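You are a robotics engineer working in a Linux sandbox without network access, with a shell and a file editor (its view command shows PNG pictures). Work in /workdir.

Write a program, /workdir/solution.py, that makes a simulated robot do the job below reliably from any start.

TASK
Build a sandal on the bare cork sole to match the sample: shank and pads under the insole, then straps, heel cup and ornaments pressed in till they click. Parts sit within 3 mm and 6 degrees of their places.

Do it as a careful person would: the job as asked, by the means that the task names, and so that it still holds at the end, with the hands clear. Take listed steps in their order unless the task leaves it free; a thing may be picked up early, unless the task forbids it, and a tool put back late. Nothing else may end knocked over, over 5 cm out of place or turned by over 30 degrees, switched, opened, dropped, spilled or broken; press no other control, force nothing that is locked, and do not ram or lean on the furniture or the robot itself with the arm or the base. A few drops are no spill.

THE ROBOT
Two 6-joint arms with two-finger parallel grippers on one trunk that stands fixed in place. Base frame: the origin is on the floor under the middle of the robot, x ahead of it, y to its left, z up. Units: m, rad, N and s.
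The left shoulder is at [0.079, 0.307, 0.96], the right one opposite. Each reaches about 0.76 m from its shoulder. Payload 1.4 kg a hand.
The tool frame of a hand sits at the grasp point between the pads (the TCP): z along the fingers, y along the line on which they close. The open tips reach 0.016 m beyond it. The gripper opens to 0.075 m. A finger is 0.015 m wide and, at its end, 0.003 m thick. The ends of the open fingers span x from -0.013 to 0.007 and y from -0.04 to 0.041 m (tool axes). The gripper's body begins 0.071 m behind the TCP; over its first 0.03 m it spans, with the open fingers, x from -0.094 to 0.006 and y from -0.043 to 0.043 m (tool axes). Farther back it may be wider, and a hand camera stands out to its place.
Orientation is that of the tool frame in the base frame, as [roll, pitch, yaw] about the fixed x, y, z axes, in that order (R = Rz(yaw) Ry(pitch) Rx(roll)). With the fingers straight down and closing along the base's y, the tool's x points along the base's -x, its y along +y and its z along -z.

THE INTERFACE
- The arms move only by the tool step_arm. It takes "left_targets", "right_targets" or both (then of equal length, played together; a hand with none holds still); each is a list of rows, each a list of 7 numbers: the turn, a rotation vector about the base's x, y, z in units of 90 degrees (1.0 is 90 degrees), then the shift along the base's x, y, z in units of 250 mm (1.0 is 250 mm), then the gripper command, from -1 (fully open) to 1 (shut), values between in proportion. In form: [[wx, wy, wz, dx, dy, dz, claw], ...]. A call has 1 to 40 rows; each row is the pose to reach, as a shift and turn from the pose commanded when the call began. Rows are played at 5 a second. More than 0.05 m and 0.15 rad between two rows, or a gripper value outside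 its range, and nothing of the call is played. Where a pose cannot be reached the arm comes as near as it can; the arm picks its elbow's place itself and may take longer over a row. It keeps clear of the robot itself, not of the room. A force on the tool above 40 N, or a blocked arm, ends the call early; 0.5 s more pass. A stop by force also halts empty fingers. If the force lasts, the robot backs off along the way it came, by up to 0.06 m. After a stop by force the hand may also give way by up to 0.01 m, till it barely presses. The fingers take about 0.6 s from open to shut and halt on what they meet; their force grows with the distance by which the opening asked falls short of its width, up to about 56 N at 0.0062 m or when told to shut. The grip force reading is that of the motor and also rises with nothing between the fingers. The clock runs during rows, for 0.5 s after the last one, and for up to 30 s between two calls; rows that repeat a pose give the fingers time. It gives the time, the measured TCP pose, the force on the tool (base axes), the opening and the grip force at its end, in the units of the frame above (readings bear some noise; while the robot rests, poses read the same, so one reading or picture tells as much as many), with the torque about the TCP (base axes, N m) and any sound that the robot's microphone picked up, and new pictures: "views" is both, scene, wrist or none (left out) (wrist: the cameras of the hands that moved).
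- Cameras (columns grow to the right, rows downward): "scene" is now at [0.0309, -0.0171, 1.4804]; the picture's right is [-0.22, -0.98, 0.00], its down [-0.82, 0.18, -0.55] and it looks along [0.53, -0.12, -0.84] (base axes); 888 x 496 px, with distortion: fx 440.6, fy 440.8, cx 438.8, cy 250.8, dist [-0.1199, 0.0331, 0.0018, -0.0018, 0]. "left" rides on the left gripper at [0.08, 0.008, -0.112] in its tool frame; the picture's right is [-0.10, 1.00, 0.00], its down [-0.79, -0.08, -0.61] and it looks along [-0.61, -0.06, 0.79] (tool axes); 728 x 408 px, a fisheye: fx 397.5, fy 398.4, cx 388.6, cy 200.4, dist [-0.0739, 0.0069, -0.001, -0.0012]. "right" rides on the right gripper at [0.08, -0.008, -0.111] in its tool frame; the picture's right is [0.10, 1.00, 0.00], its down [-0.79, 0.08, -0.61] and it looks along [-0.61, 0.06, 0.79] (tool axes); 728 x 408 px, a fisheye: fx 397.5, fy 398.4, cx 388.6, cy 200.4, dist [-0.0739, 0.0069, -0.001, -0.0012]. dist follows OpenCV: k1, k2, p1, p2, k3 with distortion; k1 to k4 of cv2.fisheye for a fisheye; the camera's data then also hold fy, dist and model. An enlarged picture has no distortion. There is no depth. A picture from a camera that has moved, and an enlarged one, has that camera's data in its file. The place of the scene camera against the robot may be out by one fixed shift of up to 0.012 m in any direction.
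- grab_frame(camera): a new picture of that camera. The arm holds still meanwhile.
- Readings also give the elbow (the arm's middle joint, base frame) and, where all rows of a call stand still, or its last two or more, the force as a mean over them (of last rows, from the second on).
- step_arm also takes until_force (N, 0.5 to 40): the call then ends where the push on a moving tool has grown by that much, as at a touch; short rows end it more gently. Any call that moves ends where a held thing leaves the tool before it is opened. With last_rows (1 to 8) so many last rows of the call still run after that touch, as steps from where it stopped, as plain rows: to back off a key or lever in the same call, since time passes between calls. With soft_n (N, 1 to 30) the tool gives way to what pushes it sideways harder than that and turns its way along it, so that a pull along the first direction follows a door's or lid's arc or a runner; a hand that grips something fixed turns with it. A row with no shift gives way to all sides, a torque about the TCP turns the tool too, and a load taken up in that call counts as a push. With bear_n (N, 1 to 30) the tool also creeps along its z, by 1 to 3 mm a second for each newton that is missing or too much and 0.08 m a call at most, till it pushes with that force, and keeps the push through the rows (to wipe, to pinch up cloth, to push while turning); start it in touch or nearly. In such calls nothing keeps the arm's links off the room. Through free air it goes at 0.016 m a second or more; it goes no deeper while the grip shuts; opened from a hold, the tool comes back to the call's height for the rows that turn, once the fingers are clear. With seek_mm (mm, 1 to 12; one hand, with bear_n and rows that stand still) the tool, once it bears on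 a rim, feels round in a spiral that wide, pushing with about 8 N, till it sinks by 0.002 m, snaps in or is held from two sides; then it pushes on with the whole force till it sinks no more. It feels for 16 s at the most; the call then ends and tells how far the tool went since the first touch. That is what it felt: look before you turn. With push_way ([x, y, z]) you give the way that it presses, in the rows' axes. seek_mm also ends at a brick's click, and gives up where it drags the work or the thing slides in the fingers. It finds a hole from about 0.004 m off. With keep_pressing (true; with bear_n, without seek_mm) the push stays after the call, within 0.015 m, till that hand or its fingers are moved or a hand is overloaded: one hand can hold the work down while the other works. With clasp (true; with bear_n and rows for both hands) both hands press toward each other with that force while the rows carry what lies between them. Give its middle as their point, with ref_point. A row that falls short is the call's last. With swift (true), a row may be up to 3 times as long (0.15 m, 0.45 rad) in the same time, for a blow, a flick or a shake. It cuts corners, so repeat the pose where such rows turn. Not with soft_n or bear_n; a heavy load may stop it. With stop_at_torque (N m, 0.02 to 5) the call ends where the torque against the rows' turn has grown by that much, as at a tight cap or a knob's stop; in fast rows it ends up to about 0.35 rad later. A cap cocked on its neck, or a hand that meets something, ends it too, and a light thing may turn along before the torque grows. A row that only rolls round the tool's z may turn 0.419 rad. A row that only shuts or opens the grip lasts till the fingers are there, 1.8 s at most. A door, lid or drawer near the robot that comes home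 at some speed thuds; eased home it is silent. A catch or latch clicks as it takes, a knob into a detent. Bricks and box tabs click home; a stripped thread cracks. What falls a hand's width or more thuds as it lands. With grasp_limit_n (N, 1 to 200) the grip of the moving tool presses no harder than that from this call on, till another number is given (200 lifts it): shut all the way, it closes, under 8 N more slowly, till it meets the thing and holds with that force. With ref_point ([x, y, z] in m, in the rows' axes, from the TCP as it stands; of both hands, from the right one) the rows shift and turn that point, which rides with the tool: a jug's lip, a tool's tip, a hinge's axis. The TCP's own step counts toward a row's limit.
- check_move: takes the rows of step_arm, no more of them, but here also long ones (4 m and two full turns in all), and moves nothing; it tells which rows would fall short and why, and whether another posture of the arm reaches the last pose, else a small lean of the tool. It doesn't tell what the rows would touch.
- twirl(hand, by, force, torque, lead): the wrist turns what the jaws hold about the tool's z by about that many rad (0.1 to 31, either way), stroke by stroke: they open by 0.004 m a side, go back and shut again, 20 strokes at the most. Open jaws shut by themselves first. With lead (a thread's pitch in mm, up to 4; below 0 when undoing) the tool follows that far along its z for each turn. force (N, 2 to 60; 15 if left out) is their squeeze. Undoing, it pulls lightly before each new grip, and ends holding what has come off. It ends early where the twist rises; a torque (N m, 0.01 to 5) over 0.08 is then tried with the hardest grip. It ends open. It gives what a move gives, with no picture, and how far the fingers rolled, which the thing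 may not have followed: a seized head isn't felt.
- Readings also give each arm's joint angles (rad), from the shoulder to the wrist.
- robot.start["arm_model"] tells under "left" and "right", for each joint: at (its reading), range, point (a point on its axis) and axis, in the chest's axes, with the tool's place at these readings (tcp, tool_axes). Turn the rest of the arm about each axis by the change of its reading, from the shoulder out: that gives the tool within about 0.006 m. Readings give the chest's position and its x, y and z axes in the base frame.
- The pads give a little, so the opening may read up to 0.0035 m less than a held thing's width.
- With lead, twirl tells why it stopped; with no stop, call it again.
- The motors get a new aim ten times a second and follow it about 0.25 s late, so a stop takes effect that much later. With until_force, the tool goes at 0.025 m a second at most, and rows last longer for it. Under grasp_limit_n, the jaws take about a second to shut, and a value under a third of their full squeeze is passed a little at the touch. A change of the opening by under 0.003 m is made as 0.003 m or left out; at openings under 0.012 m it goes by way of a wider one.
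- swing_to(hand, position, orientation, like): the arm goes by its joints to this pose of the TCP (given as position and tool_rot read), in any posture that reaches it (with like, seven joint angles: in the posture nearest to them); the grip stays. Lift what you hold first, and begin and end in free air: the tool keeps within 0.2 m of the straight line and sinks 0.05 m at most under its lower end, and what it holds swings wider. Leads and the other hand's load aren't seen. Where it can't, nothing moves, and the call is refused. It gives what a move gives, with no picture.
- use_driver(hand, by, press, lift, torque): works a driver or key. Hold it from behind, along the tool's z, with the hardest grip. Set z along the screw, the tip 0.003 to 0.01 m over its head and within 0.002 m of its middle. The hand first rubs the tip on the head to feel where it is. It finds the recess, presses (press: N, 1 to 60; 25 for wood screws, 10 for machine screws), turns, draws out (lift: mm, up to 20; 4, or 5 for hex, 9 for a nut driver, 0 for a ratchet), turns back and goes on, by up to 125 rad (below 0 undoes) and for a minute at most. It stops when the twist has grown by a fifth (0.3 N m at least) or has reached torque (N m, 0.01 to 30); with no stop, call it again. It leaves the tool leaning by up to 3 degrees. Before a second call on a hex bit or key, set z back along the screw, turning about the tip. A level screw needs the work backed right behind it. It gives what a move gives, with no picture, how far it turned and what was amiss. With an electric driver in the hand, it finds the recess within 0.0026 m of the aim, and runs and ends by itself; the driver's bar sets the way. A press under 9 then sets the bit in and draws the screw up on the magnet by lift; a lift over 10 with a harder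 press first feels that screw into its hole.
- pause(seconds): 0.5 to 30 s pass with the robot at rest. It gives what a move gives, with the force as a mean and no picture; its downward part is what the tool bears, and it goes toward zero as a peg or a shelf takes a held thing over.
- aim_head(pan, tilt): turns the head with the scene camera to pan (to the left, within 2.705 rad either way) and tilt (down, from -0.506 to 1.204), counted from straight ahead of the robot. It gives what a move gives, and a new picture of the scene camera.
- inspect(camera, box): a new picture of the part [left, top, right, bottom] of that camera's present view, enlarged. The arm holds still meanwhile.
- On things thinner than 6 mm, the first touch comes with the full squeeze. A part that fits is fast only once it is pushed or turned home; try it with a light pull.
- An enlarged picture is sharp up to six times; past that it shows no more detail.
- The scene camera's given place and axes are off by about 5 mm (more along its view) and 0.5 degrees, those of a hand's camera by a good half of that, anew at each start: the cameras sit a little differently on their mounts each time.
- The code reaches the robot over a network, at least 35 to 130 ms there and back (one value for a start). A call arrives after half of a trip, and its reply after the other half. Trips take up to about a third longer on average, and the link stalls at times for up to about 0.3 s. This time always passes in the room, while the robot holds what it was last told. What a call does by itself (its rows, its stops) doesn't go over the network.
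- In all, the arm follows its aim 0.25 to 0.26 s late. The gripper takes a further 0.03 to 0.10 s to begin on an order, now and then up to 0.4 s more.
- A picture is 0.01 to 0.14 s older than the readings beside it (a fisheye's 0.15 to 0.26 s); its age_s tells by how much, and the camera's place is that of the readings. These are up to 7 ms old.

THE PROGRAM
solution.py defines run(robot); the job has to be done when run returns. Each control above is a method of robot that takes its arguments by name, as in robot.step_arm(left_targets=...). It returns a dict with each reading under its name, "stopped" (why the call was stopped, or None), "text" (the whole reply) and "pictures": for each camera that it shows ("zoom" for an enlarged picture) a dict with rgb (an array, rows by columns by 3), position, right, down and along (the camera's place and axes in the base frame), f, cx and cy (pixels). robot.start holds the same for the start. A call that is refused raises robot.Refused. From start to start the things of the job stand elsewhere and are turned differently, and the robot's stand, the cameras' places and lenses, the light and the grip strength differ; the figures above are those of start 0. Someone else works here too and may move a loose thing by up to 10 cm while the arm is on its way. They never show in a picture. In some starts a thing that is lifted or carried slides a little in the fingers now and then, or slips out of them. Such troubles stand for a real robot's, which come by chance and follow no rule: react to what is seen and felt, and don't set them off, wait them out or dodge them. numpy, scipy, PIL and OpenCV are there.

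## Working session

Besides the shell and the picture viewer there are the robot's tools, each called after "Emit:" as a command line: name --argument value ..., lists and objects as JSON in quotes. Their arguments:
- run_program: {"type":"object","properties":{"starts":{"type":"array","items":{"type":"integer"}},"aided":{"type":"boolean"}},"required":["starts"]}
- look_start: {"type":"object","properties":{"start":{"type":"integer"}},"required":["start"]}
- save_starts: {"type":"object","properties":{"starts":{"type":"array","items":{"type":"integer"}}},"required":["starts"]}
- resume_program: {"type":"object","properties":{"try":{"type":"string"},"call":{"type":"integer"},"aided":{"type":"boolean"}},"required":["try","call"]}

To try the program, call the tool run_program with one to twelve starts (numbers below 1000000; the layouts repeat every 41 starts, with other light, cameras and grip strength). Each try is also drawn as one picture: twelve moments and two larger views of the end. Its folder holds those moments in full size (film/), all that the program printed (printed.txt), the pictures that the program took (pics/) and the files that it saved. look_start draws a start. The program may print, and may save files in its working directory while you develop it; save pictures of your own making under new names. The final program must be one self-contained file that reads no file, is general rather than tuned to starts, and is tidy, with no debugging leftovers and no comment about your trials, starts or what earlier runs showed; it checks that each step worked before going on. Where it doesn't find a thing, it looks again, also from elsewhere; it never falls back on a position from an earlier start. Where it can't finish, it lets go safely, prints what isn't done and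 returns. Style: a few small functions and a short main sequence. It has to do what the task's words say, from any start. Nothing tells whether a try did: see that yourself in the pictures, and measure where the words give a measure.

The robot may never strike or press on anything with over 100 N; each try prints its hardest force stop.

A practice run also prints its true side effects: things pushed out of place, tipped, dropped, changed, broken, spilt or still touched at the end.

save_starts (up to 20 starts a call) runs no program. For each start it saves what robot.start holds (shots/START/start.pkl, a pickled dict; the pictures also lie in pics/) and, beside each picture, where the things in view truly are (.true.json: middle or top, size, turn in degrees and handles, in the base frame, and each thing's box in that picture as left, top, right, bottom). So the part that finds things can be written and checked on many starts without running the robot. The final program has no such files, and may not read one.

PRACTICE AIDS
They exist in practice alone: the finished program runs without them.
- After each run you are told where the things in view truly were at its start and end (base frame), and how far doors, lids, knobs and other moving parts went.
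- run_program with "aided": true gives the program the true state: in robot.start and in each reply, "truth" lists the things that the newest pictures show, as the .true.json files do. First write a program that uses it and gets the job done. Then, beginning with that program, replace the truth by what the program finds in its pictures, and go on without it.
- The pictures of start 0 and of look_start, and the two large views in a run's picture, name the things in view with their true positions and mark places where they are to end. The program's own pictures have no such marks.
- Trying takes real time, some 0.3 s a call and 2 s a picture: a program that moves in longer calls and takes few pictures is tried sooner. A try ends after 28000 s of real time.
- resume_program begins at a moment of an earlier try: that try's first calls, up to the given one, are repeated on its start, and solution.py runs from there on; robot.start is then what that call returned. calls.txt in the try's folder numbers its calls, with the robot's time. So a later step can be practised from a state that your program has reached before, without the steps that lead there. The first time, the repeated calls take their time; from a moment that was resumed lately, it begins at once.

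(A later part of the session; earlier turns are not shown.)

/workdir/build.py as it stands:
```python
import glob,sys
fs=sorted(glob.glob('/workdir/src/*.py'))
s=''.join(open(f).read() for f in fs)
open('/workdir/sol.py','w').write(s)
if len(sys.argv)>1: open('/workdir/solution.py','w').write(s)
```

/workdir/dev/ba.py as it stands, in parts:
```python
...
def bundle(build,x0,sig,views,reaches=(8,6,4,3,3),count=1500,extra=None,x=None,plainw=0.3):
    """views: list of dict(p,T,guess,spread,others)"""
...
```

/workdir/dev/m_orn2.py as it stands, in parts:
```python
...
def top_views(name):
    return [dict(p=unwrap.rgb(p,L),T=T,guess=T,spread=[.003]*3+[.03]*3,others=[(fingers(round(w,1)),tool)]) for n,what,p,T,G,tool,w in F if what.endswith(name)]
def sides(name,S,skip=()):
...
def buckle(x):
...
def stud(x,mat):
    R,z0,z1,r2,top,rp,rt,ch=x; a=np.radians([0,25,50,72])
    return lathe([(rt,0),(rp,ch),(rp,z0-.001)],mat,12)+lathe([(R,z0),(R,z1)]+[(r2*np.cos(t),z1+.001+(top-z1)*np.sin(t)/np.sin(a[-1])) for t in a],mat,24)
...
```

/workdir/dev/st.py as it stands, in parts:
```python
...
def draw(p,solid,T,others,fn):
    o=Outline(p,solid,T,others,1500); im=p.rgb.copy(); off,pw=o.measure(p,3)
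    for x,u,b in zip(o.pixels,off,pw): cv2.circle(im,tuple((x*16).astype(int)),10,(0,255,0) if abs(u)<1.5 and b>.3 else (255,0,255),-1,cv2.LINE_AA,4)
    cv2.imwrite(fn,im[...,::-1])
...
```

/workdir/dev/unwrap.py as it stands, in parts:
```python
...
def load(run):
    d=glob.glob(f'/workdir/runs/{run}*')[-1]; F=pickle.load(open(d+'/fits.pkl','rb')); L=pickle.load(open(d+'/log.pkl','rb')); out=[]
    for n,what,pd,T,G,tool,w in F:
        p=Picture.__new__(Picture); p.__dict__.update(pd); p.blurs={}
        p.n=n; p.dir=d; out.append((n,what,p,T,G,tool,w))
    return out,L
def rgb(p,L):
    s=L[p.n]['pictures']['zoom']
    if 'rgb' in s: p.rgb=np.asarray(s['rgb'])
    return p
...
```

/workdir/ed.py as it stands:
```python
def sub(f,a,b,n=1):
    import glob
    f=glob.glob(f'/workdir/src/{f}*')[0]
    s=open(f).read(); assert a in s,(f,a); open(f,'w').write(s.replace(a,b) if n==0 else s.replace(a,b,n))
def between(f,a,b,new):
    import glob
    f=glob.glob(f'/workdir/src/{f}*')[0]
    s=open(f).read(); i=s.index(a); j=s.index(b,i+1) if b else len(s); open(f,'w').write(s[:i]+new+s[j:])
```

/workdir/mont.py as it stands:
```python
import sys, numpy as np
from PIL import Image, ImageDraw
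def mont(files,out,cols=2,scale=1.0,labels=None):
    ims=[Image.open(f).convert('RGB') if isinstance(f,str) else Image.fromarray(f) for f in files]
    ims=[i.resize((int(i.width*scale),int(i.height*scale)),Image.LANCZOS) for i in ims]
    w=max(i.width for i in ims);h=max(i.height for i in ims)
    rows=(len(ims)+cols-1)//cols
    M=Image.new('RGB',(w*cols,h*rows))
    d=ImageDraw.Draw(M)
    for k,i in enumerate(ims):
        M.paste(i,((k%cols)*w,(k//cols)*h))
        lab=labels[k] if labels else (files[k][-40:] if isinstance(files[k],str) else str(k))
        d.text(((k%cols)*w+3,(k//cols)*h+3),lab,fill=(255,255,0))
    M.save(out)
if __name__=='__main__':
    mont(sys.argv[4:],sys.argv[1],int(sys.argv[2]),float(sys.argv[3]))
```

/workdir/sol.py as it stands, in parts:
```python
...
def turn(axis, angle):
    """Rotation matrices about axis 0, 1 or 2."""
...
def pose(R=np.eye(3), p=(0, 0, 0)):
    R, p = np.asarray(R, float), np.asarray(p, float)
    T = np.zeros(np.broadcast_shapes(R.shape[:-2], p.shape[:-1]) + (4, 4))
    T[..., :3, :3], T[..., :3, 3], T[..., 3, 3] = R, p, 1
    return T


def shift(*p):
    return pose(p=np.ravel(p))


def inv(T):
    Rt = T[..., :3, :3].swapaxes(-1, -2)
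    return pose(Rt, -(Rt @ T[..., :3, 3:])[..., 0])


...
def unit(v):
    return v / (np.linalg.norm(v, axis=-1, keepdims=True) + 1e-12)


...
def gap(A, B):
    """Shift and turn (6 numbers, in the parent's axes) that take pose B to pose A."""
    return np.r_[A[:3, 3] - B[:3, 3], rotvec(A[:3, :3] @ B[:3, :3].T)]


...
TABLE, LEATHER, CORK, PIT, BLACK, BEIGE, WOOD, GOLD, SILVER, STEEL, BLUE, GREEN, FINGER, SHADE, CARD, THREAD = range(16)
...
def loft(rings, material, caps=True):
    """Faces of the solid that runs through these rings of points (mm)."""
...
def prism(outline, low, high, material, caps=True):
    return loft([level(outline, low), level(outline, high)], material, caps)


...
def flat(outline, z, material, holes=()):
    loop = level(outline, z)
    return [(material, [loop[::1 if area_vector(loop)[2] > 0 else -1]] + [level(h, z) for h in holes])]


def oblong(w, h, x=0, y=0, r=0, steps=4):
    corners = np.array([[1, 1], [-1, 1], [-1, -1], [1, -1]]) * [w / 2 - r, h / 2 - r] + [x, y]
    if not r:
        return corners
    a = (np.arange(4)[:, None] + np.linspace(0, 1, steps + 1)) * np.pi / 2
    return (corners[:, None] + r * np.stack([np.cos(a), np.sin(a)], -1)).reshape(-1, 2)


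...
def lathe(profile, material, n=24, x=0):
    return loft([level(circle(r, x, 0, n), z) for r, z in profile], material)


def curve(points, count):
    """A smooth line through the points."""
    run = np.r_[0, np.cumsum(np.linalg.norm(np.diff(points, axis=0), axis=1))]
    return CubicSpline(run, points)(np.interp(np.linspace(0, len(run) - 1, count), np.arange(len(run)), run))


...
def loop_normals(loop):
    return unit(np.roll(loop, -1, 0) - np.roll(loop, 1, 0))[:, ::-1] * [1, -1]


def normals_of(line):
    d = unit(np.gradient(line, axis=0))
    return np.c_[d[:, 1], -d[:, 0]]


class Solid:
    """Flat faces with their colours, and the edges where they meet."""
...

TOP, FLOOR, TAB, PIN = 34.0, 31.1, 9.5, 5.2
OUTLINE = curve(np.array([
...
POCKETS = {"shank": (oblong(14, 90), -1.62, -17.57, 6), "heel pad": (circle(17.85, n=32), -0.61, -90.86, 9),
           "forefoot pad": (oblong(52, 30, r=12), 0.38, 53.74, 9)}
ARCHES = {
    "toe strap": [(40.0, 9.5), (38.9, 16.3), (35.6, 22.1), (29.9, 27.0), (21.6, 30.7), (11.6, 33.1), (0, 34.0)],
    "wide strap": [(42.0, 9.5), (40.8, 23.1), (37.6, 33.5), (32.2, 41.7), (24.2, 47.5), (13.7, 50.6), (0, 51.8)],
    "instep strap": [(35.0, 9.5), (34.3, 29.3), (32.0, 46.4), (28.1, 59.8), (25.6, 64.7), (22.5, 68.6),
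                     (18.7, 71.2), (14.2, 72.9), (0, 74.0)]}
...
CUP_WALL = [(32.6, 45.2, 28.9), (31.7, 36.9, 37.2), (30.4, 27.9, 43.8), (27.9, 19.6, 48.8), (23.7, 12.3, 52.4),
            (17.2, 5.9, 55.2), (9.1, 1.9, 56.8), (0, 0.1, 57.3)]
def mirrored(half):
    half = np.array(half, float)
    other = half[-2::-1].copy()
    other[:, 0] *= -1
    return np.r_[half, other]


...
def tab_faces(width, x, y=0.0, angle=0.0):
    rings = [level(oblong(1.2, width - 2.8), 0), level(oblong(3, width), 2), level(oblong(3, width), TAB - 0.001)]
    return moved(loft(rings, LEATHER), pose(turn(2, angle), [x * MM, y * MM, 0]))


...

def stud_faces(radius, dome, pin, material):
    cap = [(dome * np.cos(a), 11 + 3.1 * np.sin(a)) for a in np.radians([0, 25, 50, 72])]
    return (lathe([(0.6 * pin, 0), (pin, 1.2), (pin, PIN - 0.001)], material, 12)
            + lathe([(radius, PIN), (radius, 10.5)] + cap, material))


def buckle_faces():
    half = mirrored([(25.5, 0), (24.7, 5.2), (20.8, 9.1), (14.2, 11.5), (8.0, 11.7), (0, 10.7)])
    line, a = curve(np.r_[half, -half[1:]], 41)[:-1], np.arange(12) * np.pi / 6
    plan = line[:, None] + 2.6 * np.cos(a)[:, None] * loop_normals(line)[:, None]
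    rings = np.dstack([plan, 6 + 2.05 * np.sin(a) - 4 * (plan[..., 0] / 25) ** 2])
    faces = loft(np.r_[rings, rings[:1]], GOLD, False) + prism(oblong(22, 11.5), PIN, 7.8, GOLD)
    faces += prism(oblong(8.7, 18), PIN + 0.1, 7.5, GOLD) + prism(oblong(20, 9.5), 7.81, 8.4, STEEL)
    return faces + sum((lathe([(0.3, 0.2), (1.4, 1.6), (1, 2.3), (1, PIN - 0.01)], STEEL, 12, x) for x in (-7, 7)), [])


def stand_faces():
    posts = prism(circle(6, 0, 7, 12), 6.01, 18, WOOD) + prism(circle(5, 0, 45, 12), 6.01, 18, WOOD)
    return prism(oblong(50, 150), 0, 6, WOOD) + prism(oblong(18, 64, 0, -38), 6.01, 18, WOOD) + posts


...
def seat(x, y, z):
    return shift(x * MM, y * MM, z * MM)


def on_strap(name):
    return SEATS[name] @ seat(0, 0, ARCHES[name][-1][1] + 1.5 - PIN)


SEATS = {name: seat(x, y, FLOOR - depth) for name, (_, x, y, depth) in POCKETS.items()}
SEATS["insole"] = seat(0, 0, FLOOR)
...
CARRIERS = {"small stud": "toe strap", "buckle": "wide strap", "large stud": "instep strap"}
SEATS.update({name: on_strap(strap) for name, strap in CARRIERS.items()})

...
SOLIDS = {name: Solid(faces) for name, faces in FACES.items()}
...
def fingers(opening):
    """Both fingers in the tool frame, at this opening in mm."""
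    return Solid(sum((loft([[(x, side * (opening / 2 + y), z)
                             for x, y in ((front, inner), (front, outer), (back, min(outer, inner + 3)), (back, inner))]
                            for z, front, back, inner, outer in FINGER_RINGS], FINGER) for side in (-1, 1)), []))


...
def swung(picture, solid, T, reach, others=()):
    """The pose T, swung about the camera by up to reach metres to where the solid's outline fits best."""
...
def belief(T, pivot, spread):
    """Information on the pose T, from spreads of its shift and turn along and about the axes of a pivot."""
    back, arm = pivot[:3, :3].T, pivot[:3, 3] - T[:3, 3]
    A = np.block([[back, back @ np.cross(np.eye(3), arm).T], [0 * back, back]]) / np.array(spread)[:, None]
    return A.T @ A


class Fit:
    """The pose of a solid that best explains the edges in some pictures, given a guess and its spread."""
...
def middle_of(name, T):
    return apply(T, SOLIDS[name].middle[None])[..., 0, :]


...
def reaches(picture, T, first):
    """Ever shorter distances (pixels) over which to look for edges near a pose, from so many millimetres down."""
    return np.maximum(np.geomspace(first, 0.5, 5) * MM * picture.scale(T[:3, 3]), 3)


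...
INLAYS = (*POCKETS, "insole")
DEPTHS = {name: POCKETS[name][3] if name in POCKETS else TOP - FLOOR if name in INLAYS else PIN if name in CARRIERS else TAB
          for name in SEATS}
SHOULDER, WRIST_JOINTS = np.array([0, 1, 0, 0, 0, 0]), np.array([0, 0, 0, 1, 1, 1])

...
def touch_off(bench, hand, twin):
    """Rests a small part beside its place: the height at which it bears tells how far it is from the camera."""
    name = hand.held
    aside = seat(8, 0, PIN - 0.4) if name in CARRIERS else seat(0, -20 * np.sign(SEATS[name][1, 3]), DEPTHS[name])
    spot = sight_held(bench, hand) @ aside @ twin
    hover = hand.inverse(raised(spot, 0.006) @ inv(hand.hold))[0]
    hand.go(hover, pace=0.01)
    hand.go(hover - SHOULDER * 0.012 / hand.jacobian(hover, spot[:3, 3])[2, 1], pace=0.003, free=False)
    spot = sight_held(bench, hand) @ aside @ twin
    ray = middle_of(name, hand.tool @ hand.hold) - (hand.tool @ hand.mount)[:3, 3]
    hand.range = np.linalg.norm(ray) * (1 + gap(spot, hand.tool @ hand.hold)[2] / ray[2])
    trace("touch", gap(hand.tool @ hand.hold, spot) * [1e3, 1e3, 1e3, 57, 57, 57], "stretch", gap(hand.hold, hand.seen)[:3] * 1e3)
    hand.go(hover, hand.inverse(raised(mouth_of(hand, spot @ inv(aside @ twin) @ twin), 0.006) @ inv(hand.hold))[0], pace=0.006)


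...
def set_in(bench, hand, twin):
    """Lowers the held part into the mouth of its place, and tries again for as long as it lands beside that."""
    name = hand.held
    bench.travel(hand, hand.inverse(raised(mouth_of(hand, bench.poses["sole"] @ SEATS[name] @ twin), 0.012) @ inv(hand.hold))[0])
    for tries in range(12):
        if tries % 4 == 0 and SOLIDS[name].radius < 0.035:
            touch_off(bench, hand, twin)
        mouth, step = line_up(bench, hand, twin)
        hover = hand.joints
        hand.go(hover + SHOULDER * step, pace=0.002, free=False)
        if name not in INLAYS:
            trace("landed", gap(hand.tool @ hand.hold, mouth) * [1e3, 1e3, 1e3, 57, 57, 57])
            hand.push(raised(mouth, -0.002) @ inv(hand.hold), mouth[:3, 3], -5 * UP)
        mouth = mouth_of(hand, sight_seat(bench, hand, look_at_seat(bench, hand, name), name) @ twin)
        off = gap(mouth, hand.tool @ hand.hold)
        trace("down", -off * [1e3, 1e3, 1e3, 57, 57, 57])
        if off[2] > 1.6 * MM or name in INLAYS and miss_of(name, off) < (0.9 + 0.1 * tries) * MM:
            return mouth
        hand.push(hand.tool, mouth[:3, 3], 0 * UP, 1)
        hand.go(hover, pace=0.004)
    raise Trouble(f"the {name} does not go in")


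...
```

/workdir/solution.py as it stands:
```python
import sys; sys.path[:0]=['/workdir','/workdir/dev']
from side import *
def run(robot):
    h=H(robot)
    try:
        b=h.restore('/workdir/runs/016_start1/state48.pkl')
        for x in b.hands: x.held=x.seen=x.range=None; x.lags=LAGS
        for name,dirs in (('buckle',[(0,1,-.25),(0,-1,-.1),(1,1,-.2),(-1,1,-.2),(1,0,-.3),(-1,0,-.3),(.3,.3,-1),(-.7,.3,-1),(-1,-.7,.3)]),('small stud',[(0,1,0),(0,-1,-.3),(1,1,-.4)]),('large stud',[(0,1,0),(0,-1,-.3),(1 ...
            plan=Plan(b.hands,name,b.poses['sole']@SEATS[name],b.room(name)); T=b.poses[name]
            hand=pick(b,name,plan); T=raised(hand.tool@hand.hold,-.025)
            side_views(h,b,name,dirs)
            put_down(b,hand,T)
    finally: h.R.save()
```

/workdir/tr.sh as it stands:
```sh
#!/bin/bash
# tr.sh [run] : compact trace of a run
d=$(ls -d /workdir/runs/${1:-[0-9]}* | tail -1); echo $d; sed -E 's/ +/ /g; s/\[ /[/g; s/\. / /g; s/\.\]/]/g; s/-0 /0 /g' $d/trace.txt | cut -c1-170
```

View /workdir/v/m.png

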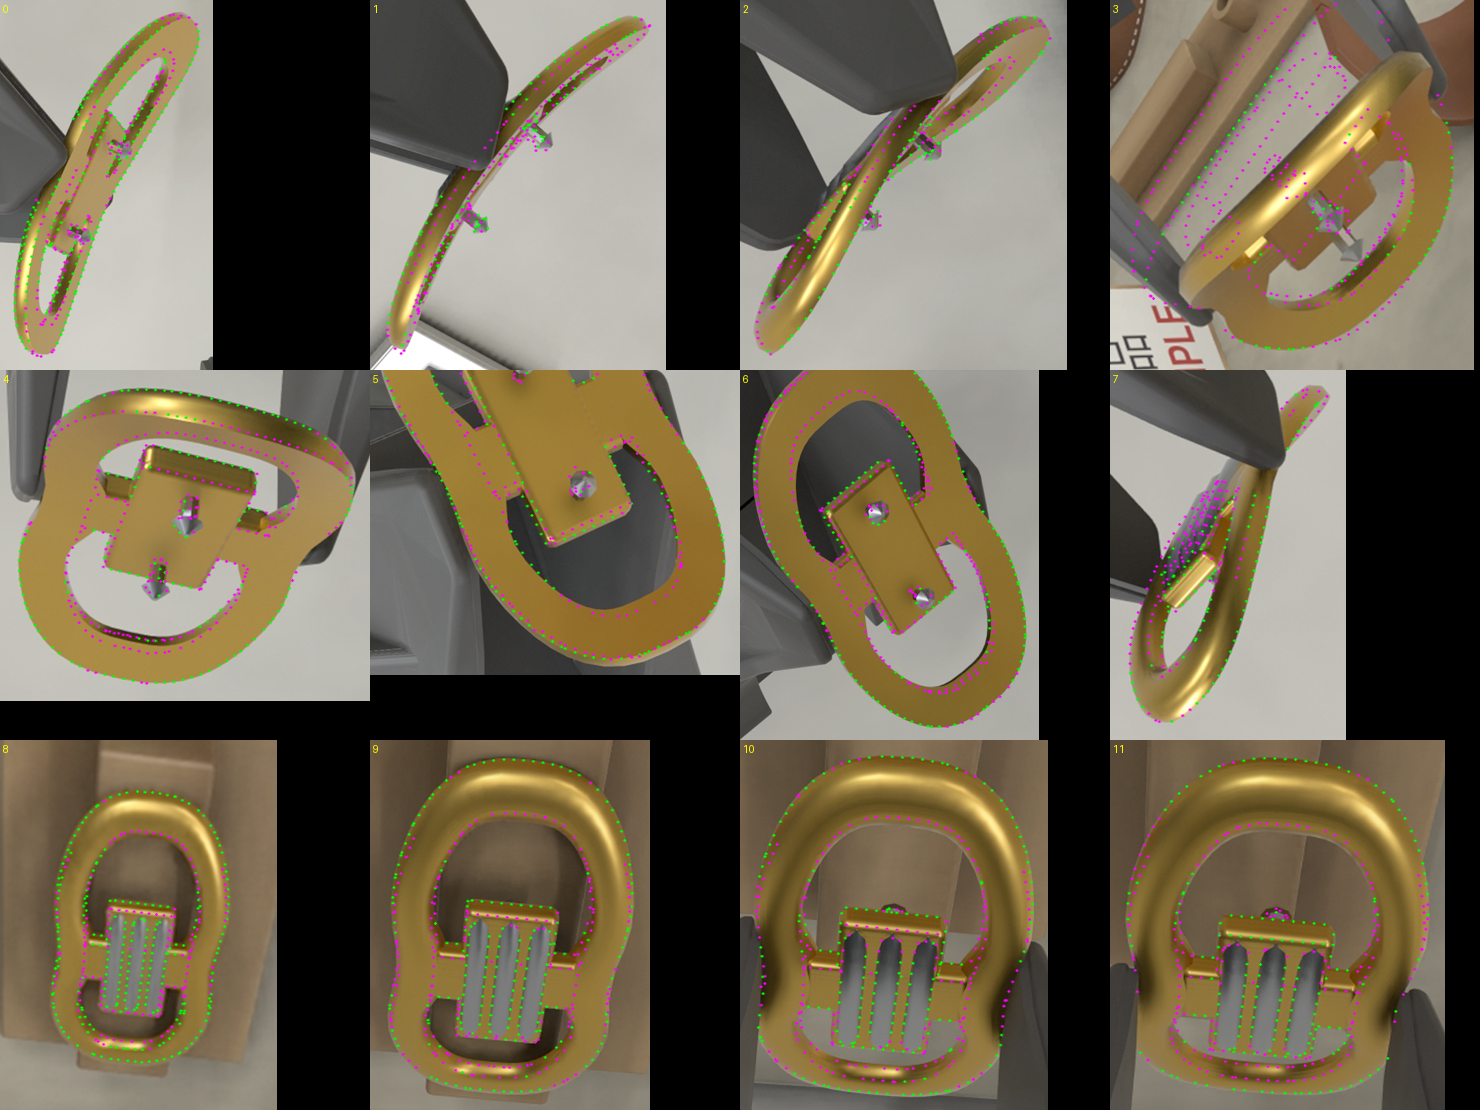

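```bash
cd /workdir/dev && cat > m_orn3.py <<'E'
from m_orn2 import *
import m_orn2
x,Ts=pickle.load(open('buckle2.pkl','rb'))
x[17]=0.2; x[16]=0
def bk(x): return buckle(x)
V=sides('buckle',Solid(buckle(x)),(4,5))+top_views('buckle')
F2,L2=unwrap.load('041')
V+=[dict(p=unwrap.rgb(p,L2),T=T,guess=T,spread=[.003]*3+[.03]*3,others=[(fingers(round(w,1)),tool)]) for n,what,p,T,G,tool,w in F2 if what.endswith('buckle') and n in(270,275)]
for v in V[7:]: v['T']=Fit([(v['p'],v['others'])],Solid(buckle(x)),v['T'],[.003]*3+[.03]*3,(20,12,8,5)).T
x,sd=bundle(buckle,x,[.5,.5,.01,1,1,1,1,1,1,1,.02,1,1,.5,.5,1,.01,.01]+[1]*12,V,(8,6,4,4,3,3,3),plainw=.05)
print(x[:18].round(2),buckle.h.round(2).tolist()); S=Solid(buckle(x)); print(S.low*1e3,S.high*1e3)
ims=[]
for name,mat,x0,skip in(('small stud',GOLD,[7,6,11,5,14,2,.8,2],()),('large stud',SILVER,[11,6,11,8,14,3,1.7,2],())):
    S=Solid(stud(np.array(x0,float),mat)); V=sides(name,S,skip)+top_views(name)
    for v in V[3:]: v['T']=Fit([(v['p'],v['others'])],S,v['T'],[.003]*3+[.03]*3,(20,12,8,5)).T
    x,sd=bundle(lambda x:stud(x,mat),x0,[.01,1,1,1,.3,.3,.5,.5],V,(12,8,6,4,3,3)); print(name,x.round(2)); S=Solid(stud(x,mat))
    ims+=[draw(v['p'],S,v['T'],v['others'],scale=240,count=200) for v in V[:6]]
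mont(ims,'/workdir/v/m.png',6,1)
E
python3 m_orn3.py | grep -v ^reach
```

```text
1 0.77 [ 4.662  1.207 -7.288 -4.639 -0.217 -0.701]
2 0.71 [0.052 7.156 0.653 1.693 2.521 1.788]
3 0.54 [-0.167  1.236 -6.765 -4.622  1.146 -0.959]
6 0.59 [-2.12   6.869 -6.473 -2.151  0.327  4.777]
7 0.63 [ 0.677 -0.735 -5.028 -7.781  0.477  2.23 ]
8 0.58 [-0.606  0.99  -0.453 -0.65   2.836  4.85 ]
9 0.53 [0.726 6.588 2.001 0.281 1.834 5.773]
[0.88 0.76 0.69 0.77 0.74 0.64 0.83 0.77 0.85 0.77 0.77 0.79 0.78]
[ 2.43  3.53  5.    4.1  21.65 10.8   5.09  7.49  6.91  7.81  7.    1.19 19.96  2.42  3.73  7.78 -0.    0.21] [[25.38, 0.0], [24.47, 5.38], [21.64, 8.55], [15.96, 11.03], [9.58, 12.0], [0.0, 10.84]]
[-27.758 -14.404   0.012] [27.758 14.404  8.53 ]
1 0.67 [-2.067  0.698 -5.758  6.334 -3.486 -1.237]
2 0.55 [ 0.008 -5.402 -6.047 -8.063  0.419  8.502]
3 0.5 [ 1.603 -2.29  -0.483 -0.507 -0.654  5.24 ]
[0.75 0.69 0.86 0.89 0.9  0.86 0.85]
small stud [ 7.    5.6  10.69  5.05 14.42  1.98  0.94  1.57]
1 0.32 [-0.049  2.034 -6.593  0.571  2.566 -2.435]
2 0.44 [ 3.331 -1.937 -4.904  0.21   0.372 -1.728]
3 0.32 [  6.351 -14.452   4.521  -2.421  -3.07   -1.982]
[0.71 0.73 0.66 0.86 0.83 0.86 0.88]
large stud [11.    5.53 10.58  8.14 14.54  3.06  1.98  2.04]
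```

View /workdir/v/m.png

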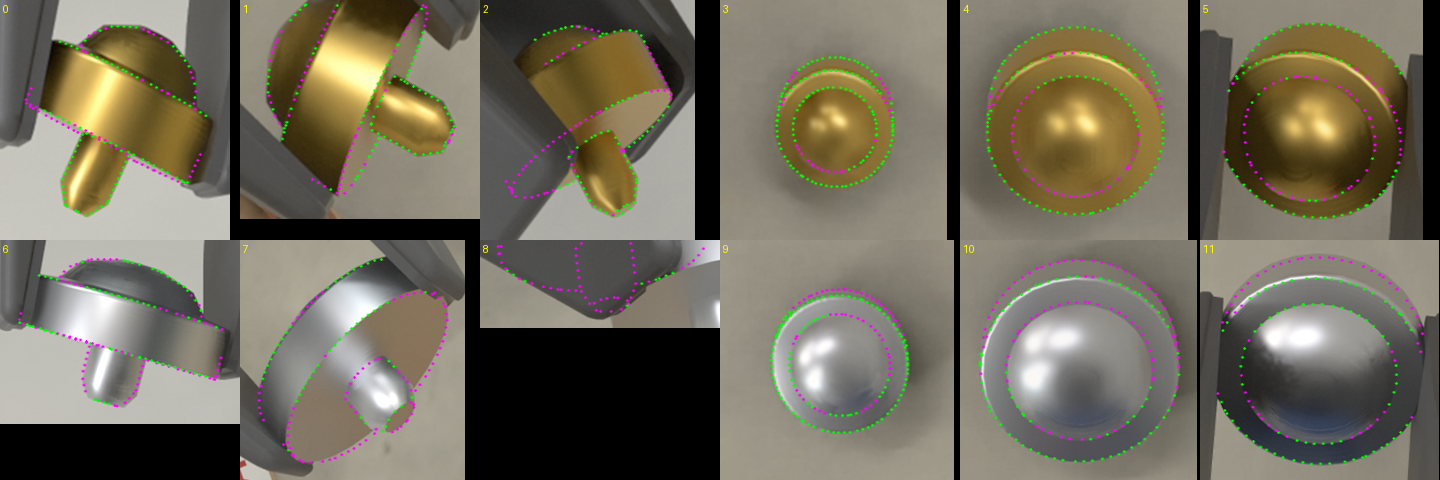

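```bash
cd /workdir && python3 - <<'E'
from ed import *
between('20','def stud_faces','def stand_faces','''def stud_faces(radius, dome, pin, material):
    cap = [(dome * np.cos(a), 10.66 + 4 * np.sin(a)) for a in np.radians([0, 25, 50, 72])]
    return (lathe([(pin - 1.05, 0), (pin, 1.7), (pin, STUD_PIN - 0.001)], material, 12)
            + lathe([(radius, STUD_PIN), (radius, 10.65)] + cap, material))


def buckle_faces():
    half = mirrored([(25.4, 0), (24.5, 5.4), (21.6, 8.55), (16.0, 11.0), (9.6, 12.0), (0, 10.85)])
    line, section = curve(np.r_[half, -half[1:]], 41)[:-1], mirrored([(2.26, 0), (2.43, 0.75), (2.1, 2.2), (1.2, 3.2), (0, 3.5)])
    plan = line[:, None] + section[:, :1] * loop_normals(line)[:, None]
    rings = np.dstack([plan, 3.8 + section[:, 1] - 4.1 * (plan[..., 0] / 25) ** 2])
    faces = loft(np.r_[rings, rings[:1]], GOLD, False) + prism(oblong(21.65, 10.8), BUCKLE_PIN, 6.3, GOLD)
    faces += prism(oblong(6.9, 18), BUCKLE_PIN + 0.1, 6.55, GOLD)
    faces += sum((flat(oblong(20, 2.4, 0, y, 1.1, 2), 6.6, STEEL) for y in (-3.73, 0, 3.73)), [])
    return faces + sum((lathe([(0.1, 0), (1.35, 1.3), (0.85, 1.35), (0.85, BUCKLE_PIN - 0.01)], STEEL, 8, x) for x in (-7, 7)), [])


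''')
sub('20','TOP, FLOOR, TAB, PIN = 34.0, 31.1, 9.5, 5.2','TOP, FLOOR, TAB, STUD_PIN, BUCKLE_PIN = 34.0, 31.1, 9.5, 5.6, 3.9')
between('20','def on_strap','SEATS = {name','''def on_strap(name, pin):
    return SEATS[name] @ seat(0, 0, ARCHES[name][-1][1] + 1.5 - pin)


''')
sub('20','''SEATS.update({name: on_strap(strap) for name, strap in CARRIERS.items()})''','''PINS = {"small stud": STUD_PIN, "buckle": BUCKLE_PIN, "large stud": STUD_PIN}
SEATS.update({name: on_strap(strap, PINS[name]) for name, strap in CARRIERS.items()})''')
sub('85','''DEPTHS = {name: POCKETS[name][3] if name in POCKETS else TOP - FLOOR if name in INLAYS else PIN if name in CARRIERS else TAB
          for name in SEATS}''','''DEPTHS = {**dict.fromkeys(SEATS, TAB), **{name: pocket[3] for name, pocket in POCKETS.items()}, "insole": TOP - FLOOR, **PINS}''')
sub('85','''    aside = seat(8, 0, PIN - 0.4) if name in CARRIERS else seat(0, -20 * np.sign(SEATS[name][1, 3]), DEPTHS[name])
''','''    aside = seat(*BESIDE[name])
''')
sub('85','SHOULDER, WRIST_JOINTS','''BESIDE = {"heel pad": (0, 20, 9), "forefoot pad": (0, -20, 9), "small stud": (6, 0, 5.4), "buckle": (0, 5, 3.6), "large stud": (0, 7, 5.6)}
SHOULDER, WRIST_JOINTS''')
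sub('85','SOLIDS[name].radius < 0.035','name in BESIDE')
E
python3 build.py; grep -n "PIN\b" src/*.py | grep -v "_PIN"; ./tr.sh 041 | grep -E "pressed|down|landed|part |unseated|BUILT|gripped|touch" | cut -c1-150 | head -48
```

```text
[8] gripped toe strap 3.5999999999999996 5.585688252427605 30.7
[13] put down [2.4 -0.5 2 -6.3 -2.4 4.3]
[24] gripped toe strap 17.6 17.9000009999801 30.1
[33] landed [-0.9 -0.7 -2.3 -0.4 0.3 0 ]
[35] down [-0.8 -0.3 -7.3 -0.3 0.2 0.3] TRUE [-0.6 0.2 -7.7] yaw 0.0 tilt 1
[36] pressed 12 [-0.9 -0.6 -9.3 -0.4 0.3 0.3] [0.8, 0.1, 9.3] 0 TRUE [-0.6 0.2 -8.7] yaw 0.0 tilt 0
[37] pressed 20 [-1.2 -0.7 -11.1 -0.4 0.3 0.2] [1.4, 0.0, 20.3] 0 TRUE [-0.6 0.2 -8.7] yaw 0.0 tilt 0
[38] pressed 26 [-2.7 -1.1 -13.8 -0.4 0.4 0.3] [0.6, 0.4, 24.1] 1 TRUE [-0.6 0.2 -9.7] yaw 0.0 tilt 0
[43] part toe strap r q 0.89 n 385 [-0.5 0 0.8 0.1 0.6 0.3]
[43] unseated 0.5073128176281151
[43] BUILT toe strap TRUE [-0.6 0.2 -0.2] yaw 0.0 tilt 0
[50] gripped wide strap 2.5999999999999996 3.99044590477407 31.0
[55] put down [0.6 -0.1 0.1 -4.4 -5 0.2]
[65] gripped wide strap 2.8 4.543623659789581 30.6
[70] put down [-0.2 2.1 0.1 9.6 3.7 -1.5]
[80] gripped wide strap 33.599999999999994 33.900001999962086 29.5
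[87] landed [-0.1 -0.9 -3.5 -0.1 0.4 0.1]
[89] down [-0.7 -0.1 -7.5 -0.1 0.4 0 ] TRUE [-0.6 0.1 -7.6] yaw 0.0 tilt 0
[90] pressed 12 [-1.4 -0.2 -9.5 -0.2 0.5 0 ] [-0.2, -0.5, 12.5] 1 TRUE [-0.6 0.1 -8.6] yaw 0.0 tilt 0
[91] pressed 20 [-1.8 -0.3 -11.2 -0.1 0.4 0 ] [0.9, 0.5, 18.5] 1 TRUE [-0.6 0.1 -8.6] yaw 0.0 tilt 0
[92] pressed 26 [-2.7 -1.7 -14.4 -0.2 0.5 0 ] [0.6, 0.5, 24.4] 2 TRUE [-0.6 0.1 -9.6] yaw 0.0 tilt 0
[97] part wide strap r q 0.78 n 353 [-0.4 0.1 1 0 0.3 0 ]
[97] unseated 0.4899265339409233
[97] BUILT wide strap TRUE [-0.6 0.1 -0.1] yaw 0.0 tilt 0
[103] gripped instep strap 2.5999999999999996 3.6159243517758233 30.8
[109] put down [1.7 -0.5 -0.5 -1.3 -3.9 -1.1]
[120] gripped instep strap 25.6 25.900001999970105 30.4
[137] landed [-0.3 0.1 -3.5 0 0.3 0.2]
[139] down [-0.8 -0.3 -6.8 0 0.4 0.1] TRUE [0 -1.1 -6.7] yaw 0.0 tilt 1
[140] pressed 12 [-1.6 -0.3 -10.1 0 0.5 0.1] [1.0, 0.3, 12.9] 2 TRUE [1 -1.1 -8.7] yaw 0.0 tilt 1
[141] pressed 20 [-4.6 -0.7 -13.1 -0.2 1 0.2] [0.1, -0.4, 18.9] 3 TRUE [0 -0.1 -9.7] yaw 0.0 tilt 0
[146] part instep strap r q 0.68 n 317 [-0.6 -0.1 1.2 0 -0.4 -0.2]
[146] unseated 0.4712827468113271
[146] BUILT instep strap TRUE [0 -0.1 -0.2] yaw 0.0 tilt 0
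[152] gripped heel cup 67.0 67.45999999993253 17.1
[157] put down [0.7 0.1 -0.9 -3.6 -4.4 3 ]
[167] gripped heel cup 67.0 67.0634123436502 16.2
[176] put down [2.9 -0.1 2.5 6.5 -6.6 -2.1]
[213] gripped heel cup 66.8 66.79814359951556 16.7
[220] landed [-1.3 1.3 -3.8 0.1 0.6 -0.2]
[222] down [-0.1 1.4 -4.2 0.1 0.5 -0.2] TRUE [-0.8 -1.1 -7.6] yaw 0.0 tilt 1
[223] pressed 12 [-1.3 -0.2 -7.7 -0.3 0.6 0 ] [0.9, 0.4, 12.0] 3 TRUE [-0.8 -2.1 -7.6] yaw 0.0 tilt 4
[224] pressed 20 [-2.7 -2.6 -11.5 -1.6 1.4 0.1] [0.2, 0.9, 18.9] 3 TRUE [-0.8 -4.1 -7.6] yaw 0.0 tilt 7
[225] pressed 26 [-3.6 -3.2 -19 -2.1 1.9 0.3] [-1.3, 3.4, 21.3] 3 TRUE [-0.8 -4.1 -7.6] yaw 0.0 tilt 9
[226] pressed 31 [-5 -2.6 -21.2 -2.1 2.1 0.3] [-2.1, 4.1, 26.8] 3 TRUE [-0.8 -4.1 -8.6] yaw 0.0 tilt 9
[227] pressed 35 [-7.6 -1.2 -26.6 -1.8 2.7 0.3] [-0.3, 3.4, 29.4] 3 TRUE [-0.8 -4.1 -8.6] yaw 0.0 tilt 9
[232] part heel cup l q 0.73 n 320 [-0.6 0.6 1.3 0 0.5 -0.2]
[232] unseated 0.9177710231306364
```

```bash
cd /workdir && ls runs/041_start1/*cup* | xargs -n1 basename | tr '\n' ' '; cd runs/041_start1; python3 ../../mont.py ../../v/m.png 3 0.68 $(ls f*hold_heel_cup.jpg | sed -n '1p;4p;6p;7p') $(ls f*part_heel_cup.jpg) $(ls f*_heel_cup.jpg | grep -v -e hold -e part | tail -1)
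```

```text
f0045_heel_cup.jpg f0076_heel_cup.jpg f0148_heel_cup.jpg f0150_heel_cup.jpg f0154_hold_heel_cup.jpg f0156_hold_heel_cup.jpg f0163_heel_cup.jpg f0165_heel_cup.jpg f0169_hold_heel_cup.jpg f0171_hold_heel_cup.jpg f0173_hold_heel_cup.jpg f0175_hold_heel_cup.jpg f0194_heel_cup.jpg f0209_heel_cup.jpg f0211_heel_cup.jpg f0215_hold_heel_cup.jpg f0217_hold_heel_cup.jpg f0219_hold_heel_cup.jpg f0232_part_heel_cup.jpg 
```

View /workdir/v/m.png

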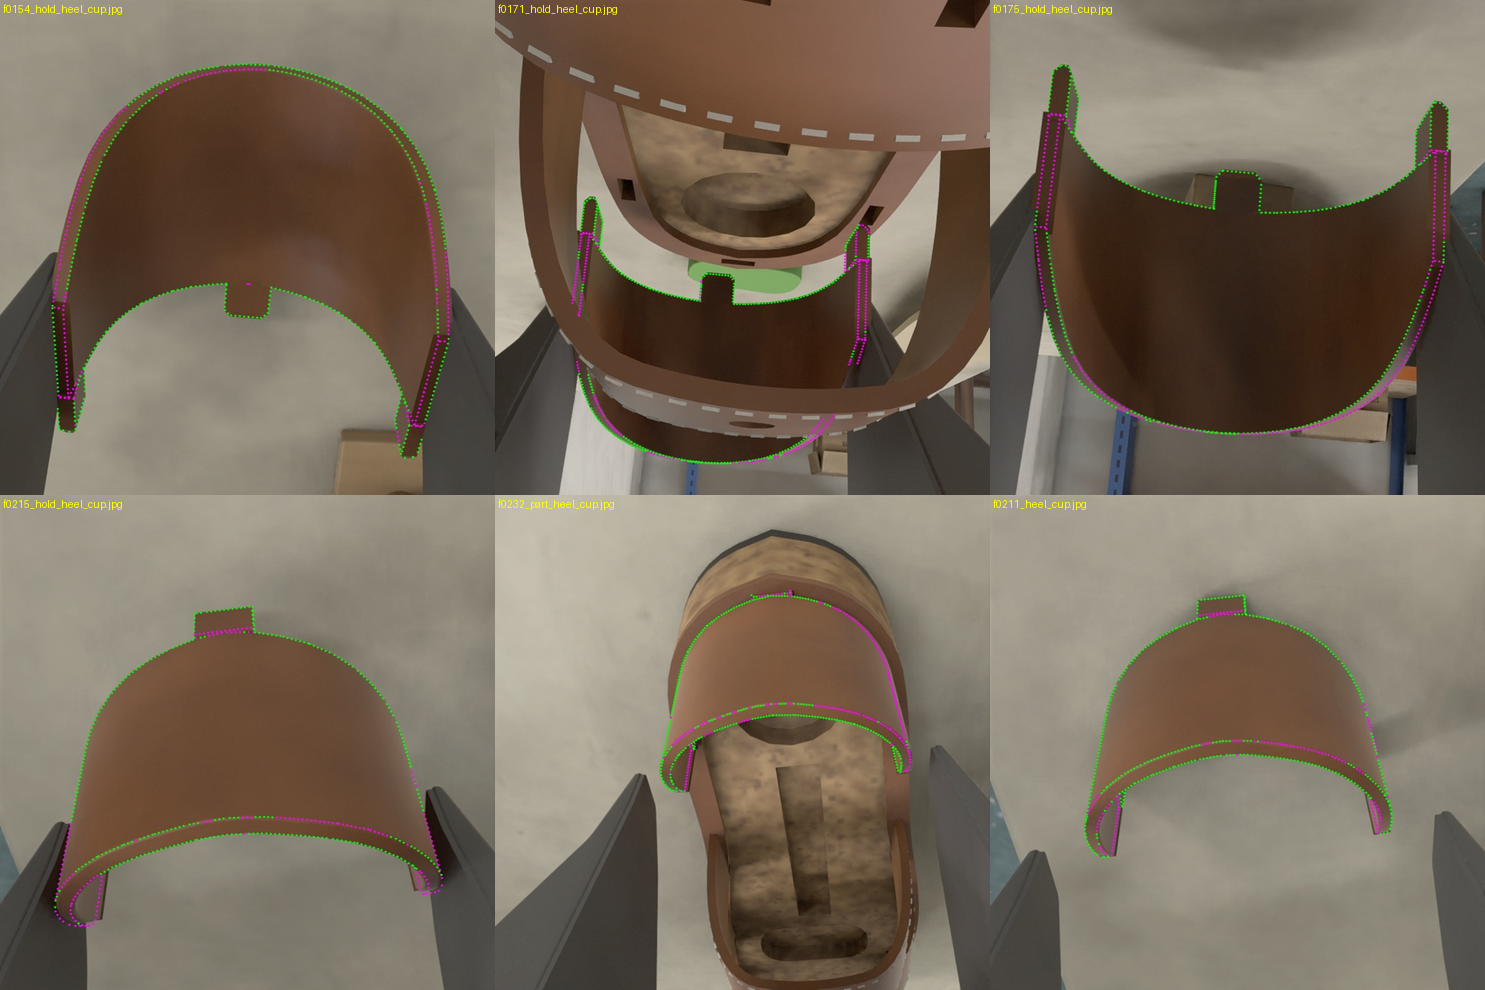

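```bash
cd /workdir/dev && cat > cu.py <<'E'
from ba import *
import unwrap,time
U=np.array([1e3]*3+[57.3]*3)
F,L=unwrap.load('041'); ims=[]
for n,what,p,T,G,tool,w in F:
    if what=='hold heel cup' and n in(215,217):
        unwrap.rgb(p,L); o=[(fingers(round(w,1)),tool)]; pads=tool@shift(0,0,.012); S=SOLIDS['heel cup']; best=None
        for a in(0,-.1,.1):
          for r in (0,-.004,.004):
            t=time.time()
            T0=shift(r*unit(G[:3,3]-p.T[:3,3]))@pads@pose(turn(1,a))@inv(pads)@G
            T1=Fit([(p,o)],S,G,belief(G,pads,(0.004, 0.0005, 0.004, 0.04, 0.15, 0.04)),reaches(p,tool,5),swung(p,S,T0,.012,o)).T
            f=Fit([(p,o)],S,T1,belief(T1,pads,(0.001, 0.0003, 0.001, 0.01, 0.03, 0.01)),reaches(p,tool,2),count=800)
            print(n,a,r,round(f.quality,2),(gap(inv(tool)@f.T,inv(tool)@G)*U).round(1),round(time.time()-t,2))
            if best is None or f.quality>best.quality: best=f
        ims+=[draw(p,S,G,o,scale=480),draw(p,S,best.T,o,scale=480)]
mont(ims,'/workdir/v/m.png',4,.8)
E
python3 cu.py
```

```text
215 0 0 0.77 [-1.1 -0.5 -0.4  0.2 -0.7 -0.5] 0.2
215 0 -0.004 0.77 [-1.1 -0.5 -0.4  0.2 -0.7 -0.5] 0.12
215 0 0.004 0.77 [-1.1 -0.5 -0.4  0.2 -0.7 -0.5] 0.12
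215 -0.1 0 0.77 [-1.1 -0.5 -0.4  0.2 -0.7 -0.5] 0.12
215 -0.1 -0.004 0.77 [-1.1 -0.5 -0.4  0.2 -0.7 -0.5] 0.12
215 -0.1 0.004 0.5 [-2.1 -0.6  2.  -2.2 -2.6 -1.8] 0.09
215 0.1 0 0.46 [-0.6 -0.2 -1.1 -0.3  2.1 -0.2] 0.09
215 0.1 -0.004 0.46 [-0.6 -0.2 -1.1 -0.3  2.1 -0.2] 0.1
215 0.1 0.004 0.77 [-1.1 -0.5 -0.4  0.2 -0.7 -0.5] 0.1
217 0 0 0.46 [ 0.3 -0.8 -1.4 -0.9 -0.6 -2.2] 0.19
217 0 -0.004 0.46 [ 0.3 -0.7 -1.4 -0.9 -0.6 -2.2] 0.12
217 0 0.004 0.45 [ 0.  -1.  -0.5 -0.8 -0.2 -2.3] 0.16
217 -0.1 0 0.45 [ 0.2 -0.8 -1.2 -0.8 -0.5 -2.2] 0.12
217 -0.1 -0.004 0.46 [ 0.3 -0.7 -1.4 -0.9 -0.6 -2.2] 0.11
217 -0.1 0.004 0.46 [ 0.1 -0.9 -0.7 -0.8 -0.3 -2.2] 0.09
217 0.1 0 0.26 [ 4.6 -0.2 -2.3 -2.1  4.  -2.8] 0.09
217 0.1 -0.004 0.26 [ 7.7  3.2 -2.1 -1.2  8.   3. ] 0.08
217 0.1 0.004 0.25 [ 5.4 -0.2 -2.3 -2.3  5.  -3. ] 0.08
```

View /workdir/v/m.png

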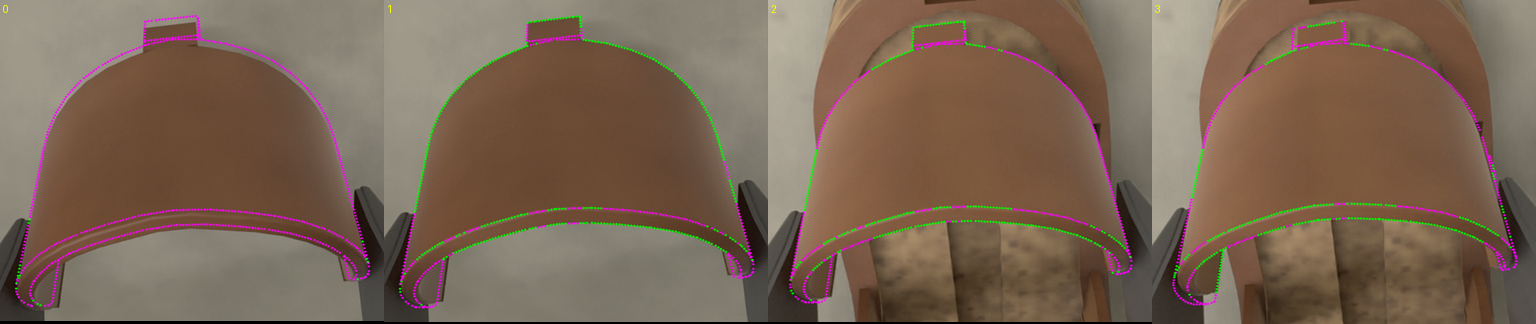

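```bash
cd /workdir/dev && cat > cu.py <<'E'
from ba import *
import unwrap,time
U=np.array([1e3]*3+[57.3]*3)
F,L=unwrap.load('041'); ims=[]
for n,what,p,T,G,tool,w in F:
    if what.endswith('heel cup') and n in(215,211):
        unwrap.rgb(p,L); o=[(fingers(round(w,1)),tool)]; S=SOLIDS['heel cup']; R=[]; rng=np.random.default_rng(0)
        c=middle_of('heel cup',T)
        for k in range(60):
            P=shift(c)@pose(T[:3,:3]); T0=shift(rng.normal()*.005*unit(c-p.T[:3,3]))@P@pose(turn(0,rng.normal()*.08)@turn(2,rng.normal()*.03))@inv(P)@T
            f=Fit([(p,o)],S,T0,[.01]*3+[.2]*3,(30,20,12,8,5,3,3),swung(p,S,T0,.008,o),count=800); R.append((f.quality,k,f.T))
        R.sort(reverse=True)
        for q,k,T1 in R[:40:8]: print(n,round(q,2),(gap(inv(T)@T1,np.eye(4))*U).round(1),'tilt',np.degrees(np.arccos(T1[2,2])).round(1))
        print((inv(T)@p.T)[:3,3]*1e3)
        ims+=[draw(p,S,R[0][2],o,scale=760)]
mont(ims,'/workdir/v/m.png',2,1)
E
python3 cu.py
```

```text
211 0.84 [-0. -0.  0.  0. -0. -0.] tilt 1.1
211 0.83 [-0.  -0.   0.1  0.  -0.  -0. ] tilt 1.1
211 0.83 [-0.  -0.   0.1  0.  -0.  -0. ] tilt 1.1
211 0.83 [-0.  -0.   0.1  0.  -0.  -0. ] tilt 1.1
211 0.83 [-0.  -0.   0.1  0.  -0.  -0. ] tilt 1.1
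[ -7.483 -69.489 165.758]
215 0.75 [ 0. -0.  0. -0. -0.  0.] tilt 1.7
215 0.75 [ 0. -0.  0. -0. -0.  0.] tilt 1.7
215 0.75 [ 0. -0.  0. -0. -0.  0.] tilt 1.7
215 0.75 [ 0. -0.  0. -0. -0.  0.] tilt 1.7
215 0.75 [ 0. -0.  0. -0. -0.  0.] tilt 1.7
[ -7.476 -62.119 130.708]
```

View /workdir/v/m.png

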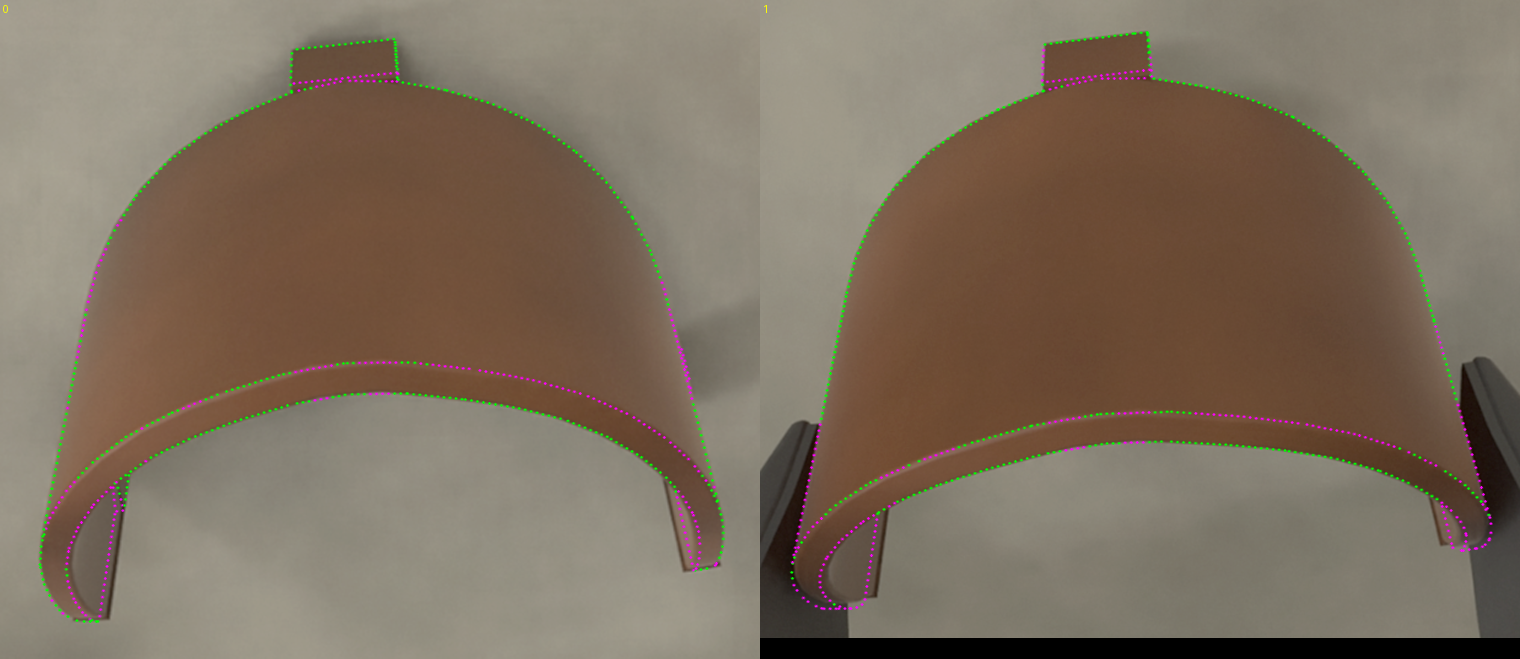

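```bash
cd /workdir/dev && cat > m_cup2.py <<'E'
from ba import *
import unwrap
U=np.array([1e3]*3+[57.3]*3)
F,L=unwrap.load('041'); V=[]
for n,what,p,T,G,tool,w in F:
    if what.endswith('heel cup') and n in(148,150,154,156,163,165,169,175,209,211,215):
        V.append(dict(p=unwrap.rgb(p,L),T=T,guess=T,spread=[.003]*3+[.03]*3,others=[(fingers(round(w,1)),tool)]))
W=np.array(CUP_WALL)
def cup(x):
    h=W+x[:24].reshape(8,3); h[-1,0]=0; cup.h=h; wall=curve(mirrored(h),29); s=np.abs(np.linspace(-1,1,29))
    t=x[24]+x[25]*s**4; fl=x[26]+x[27]*s**2
    rings=[[(*(p[:2]+(i*tt+f*(z-TAB)/40)*n),z) for i,z in((1,TAB),(-1,TAB),(-1,p[2]),(1,p[2]))] for p,n,tt,f in zip(wall,normals_of(wall),t,fl)]
    return loft(rings,LEATHER)+tab_faces(10,x[28],x[29],x[30])+tab_faces(10,-x[28],x[29],-x[30])+tab_faces(10,0,0,np.pi/2)
x0=np.r_[np.zeros(24),1.35,0,0,0,32.23,40.4,0]
x,sd=bundle(cup,x0,np.r_[np.ones(24)*.7,.3,.5,1,1,.02,.1,.05],V,(16,12,12,8,8,6,4,3,3),plainw=.15)
print(x[24:],cup.h.round(2).tolist()); S=Solid(cup(x)); print(S.low*1e3,S.high*1e3)
for v in V: print((gap(inv(v['guess'])@v['T'],np.eye(4))*U).round(1))
mont([draw(v['p'],S,v['T'],v['others'],scale=490) for v in [V[i] for i in(2,5,6,7,9,10)]],'/workdir/v/m.png',3,1)
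E
python3 m_cup2.py | tail -16
```

```text
reach 3 inl/rms [0.901 0.239] dx 0.224
reach 3 inl/rms [0.902 0.237] dx 0.165
[0.92 0.93 0.92 0.94 0.94 0.89 0.83 0.79 0.94 0.9  0.9 ]
[ 1.241  1.331 -0.124  0.343 32.222 40.516  0.005] [[32.65, 45.24, 28.99], [31.94, 36.6, 36.88], [30.47, 27.77, 44.0], [27.95, 19.28, 48.94], [23.32, 11.51, 52.76], [16.15, 4.95, 55.49], [7.46, 1.18, 56.98], [0.0, -0.22, 57.33]]
[-34.526  -1.596   0.   ] [34.526 45.523 57.344]
[ 0.2 -1.  -0.3  0.1 -0.2  0.8]
[ 0.  -0.1 -0.2  0.2  0.2 -0. ]
[ 0.  -0.  -0.3  0.4  0.2 -0. ]
[ 0.  -0.  -0.3  0.4  0.2 -0. ]
[-0.  -0.6 -0.5  0.1  0.1  0. ]
[ 0.2 -0.2 -0.2  0.3  0.   0.3]
[ 0.  -0.2 -0.2  0.1  0.   0.1]
[ 0.  -0.2 -0.2  0.4  0.1  0. ]
[-0.1  0.4 -1.3 -0.7 -0.2 -0.3]
[ 0.   0.1 -0.2 -0.5 -0.1 -0.1]
[ 0.1  0.4 -0.8 -0.8 -0.   0.1]
```

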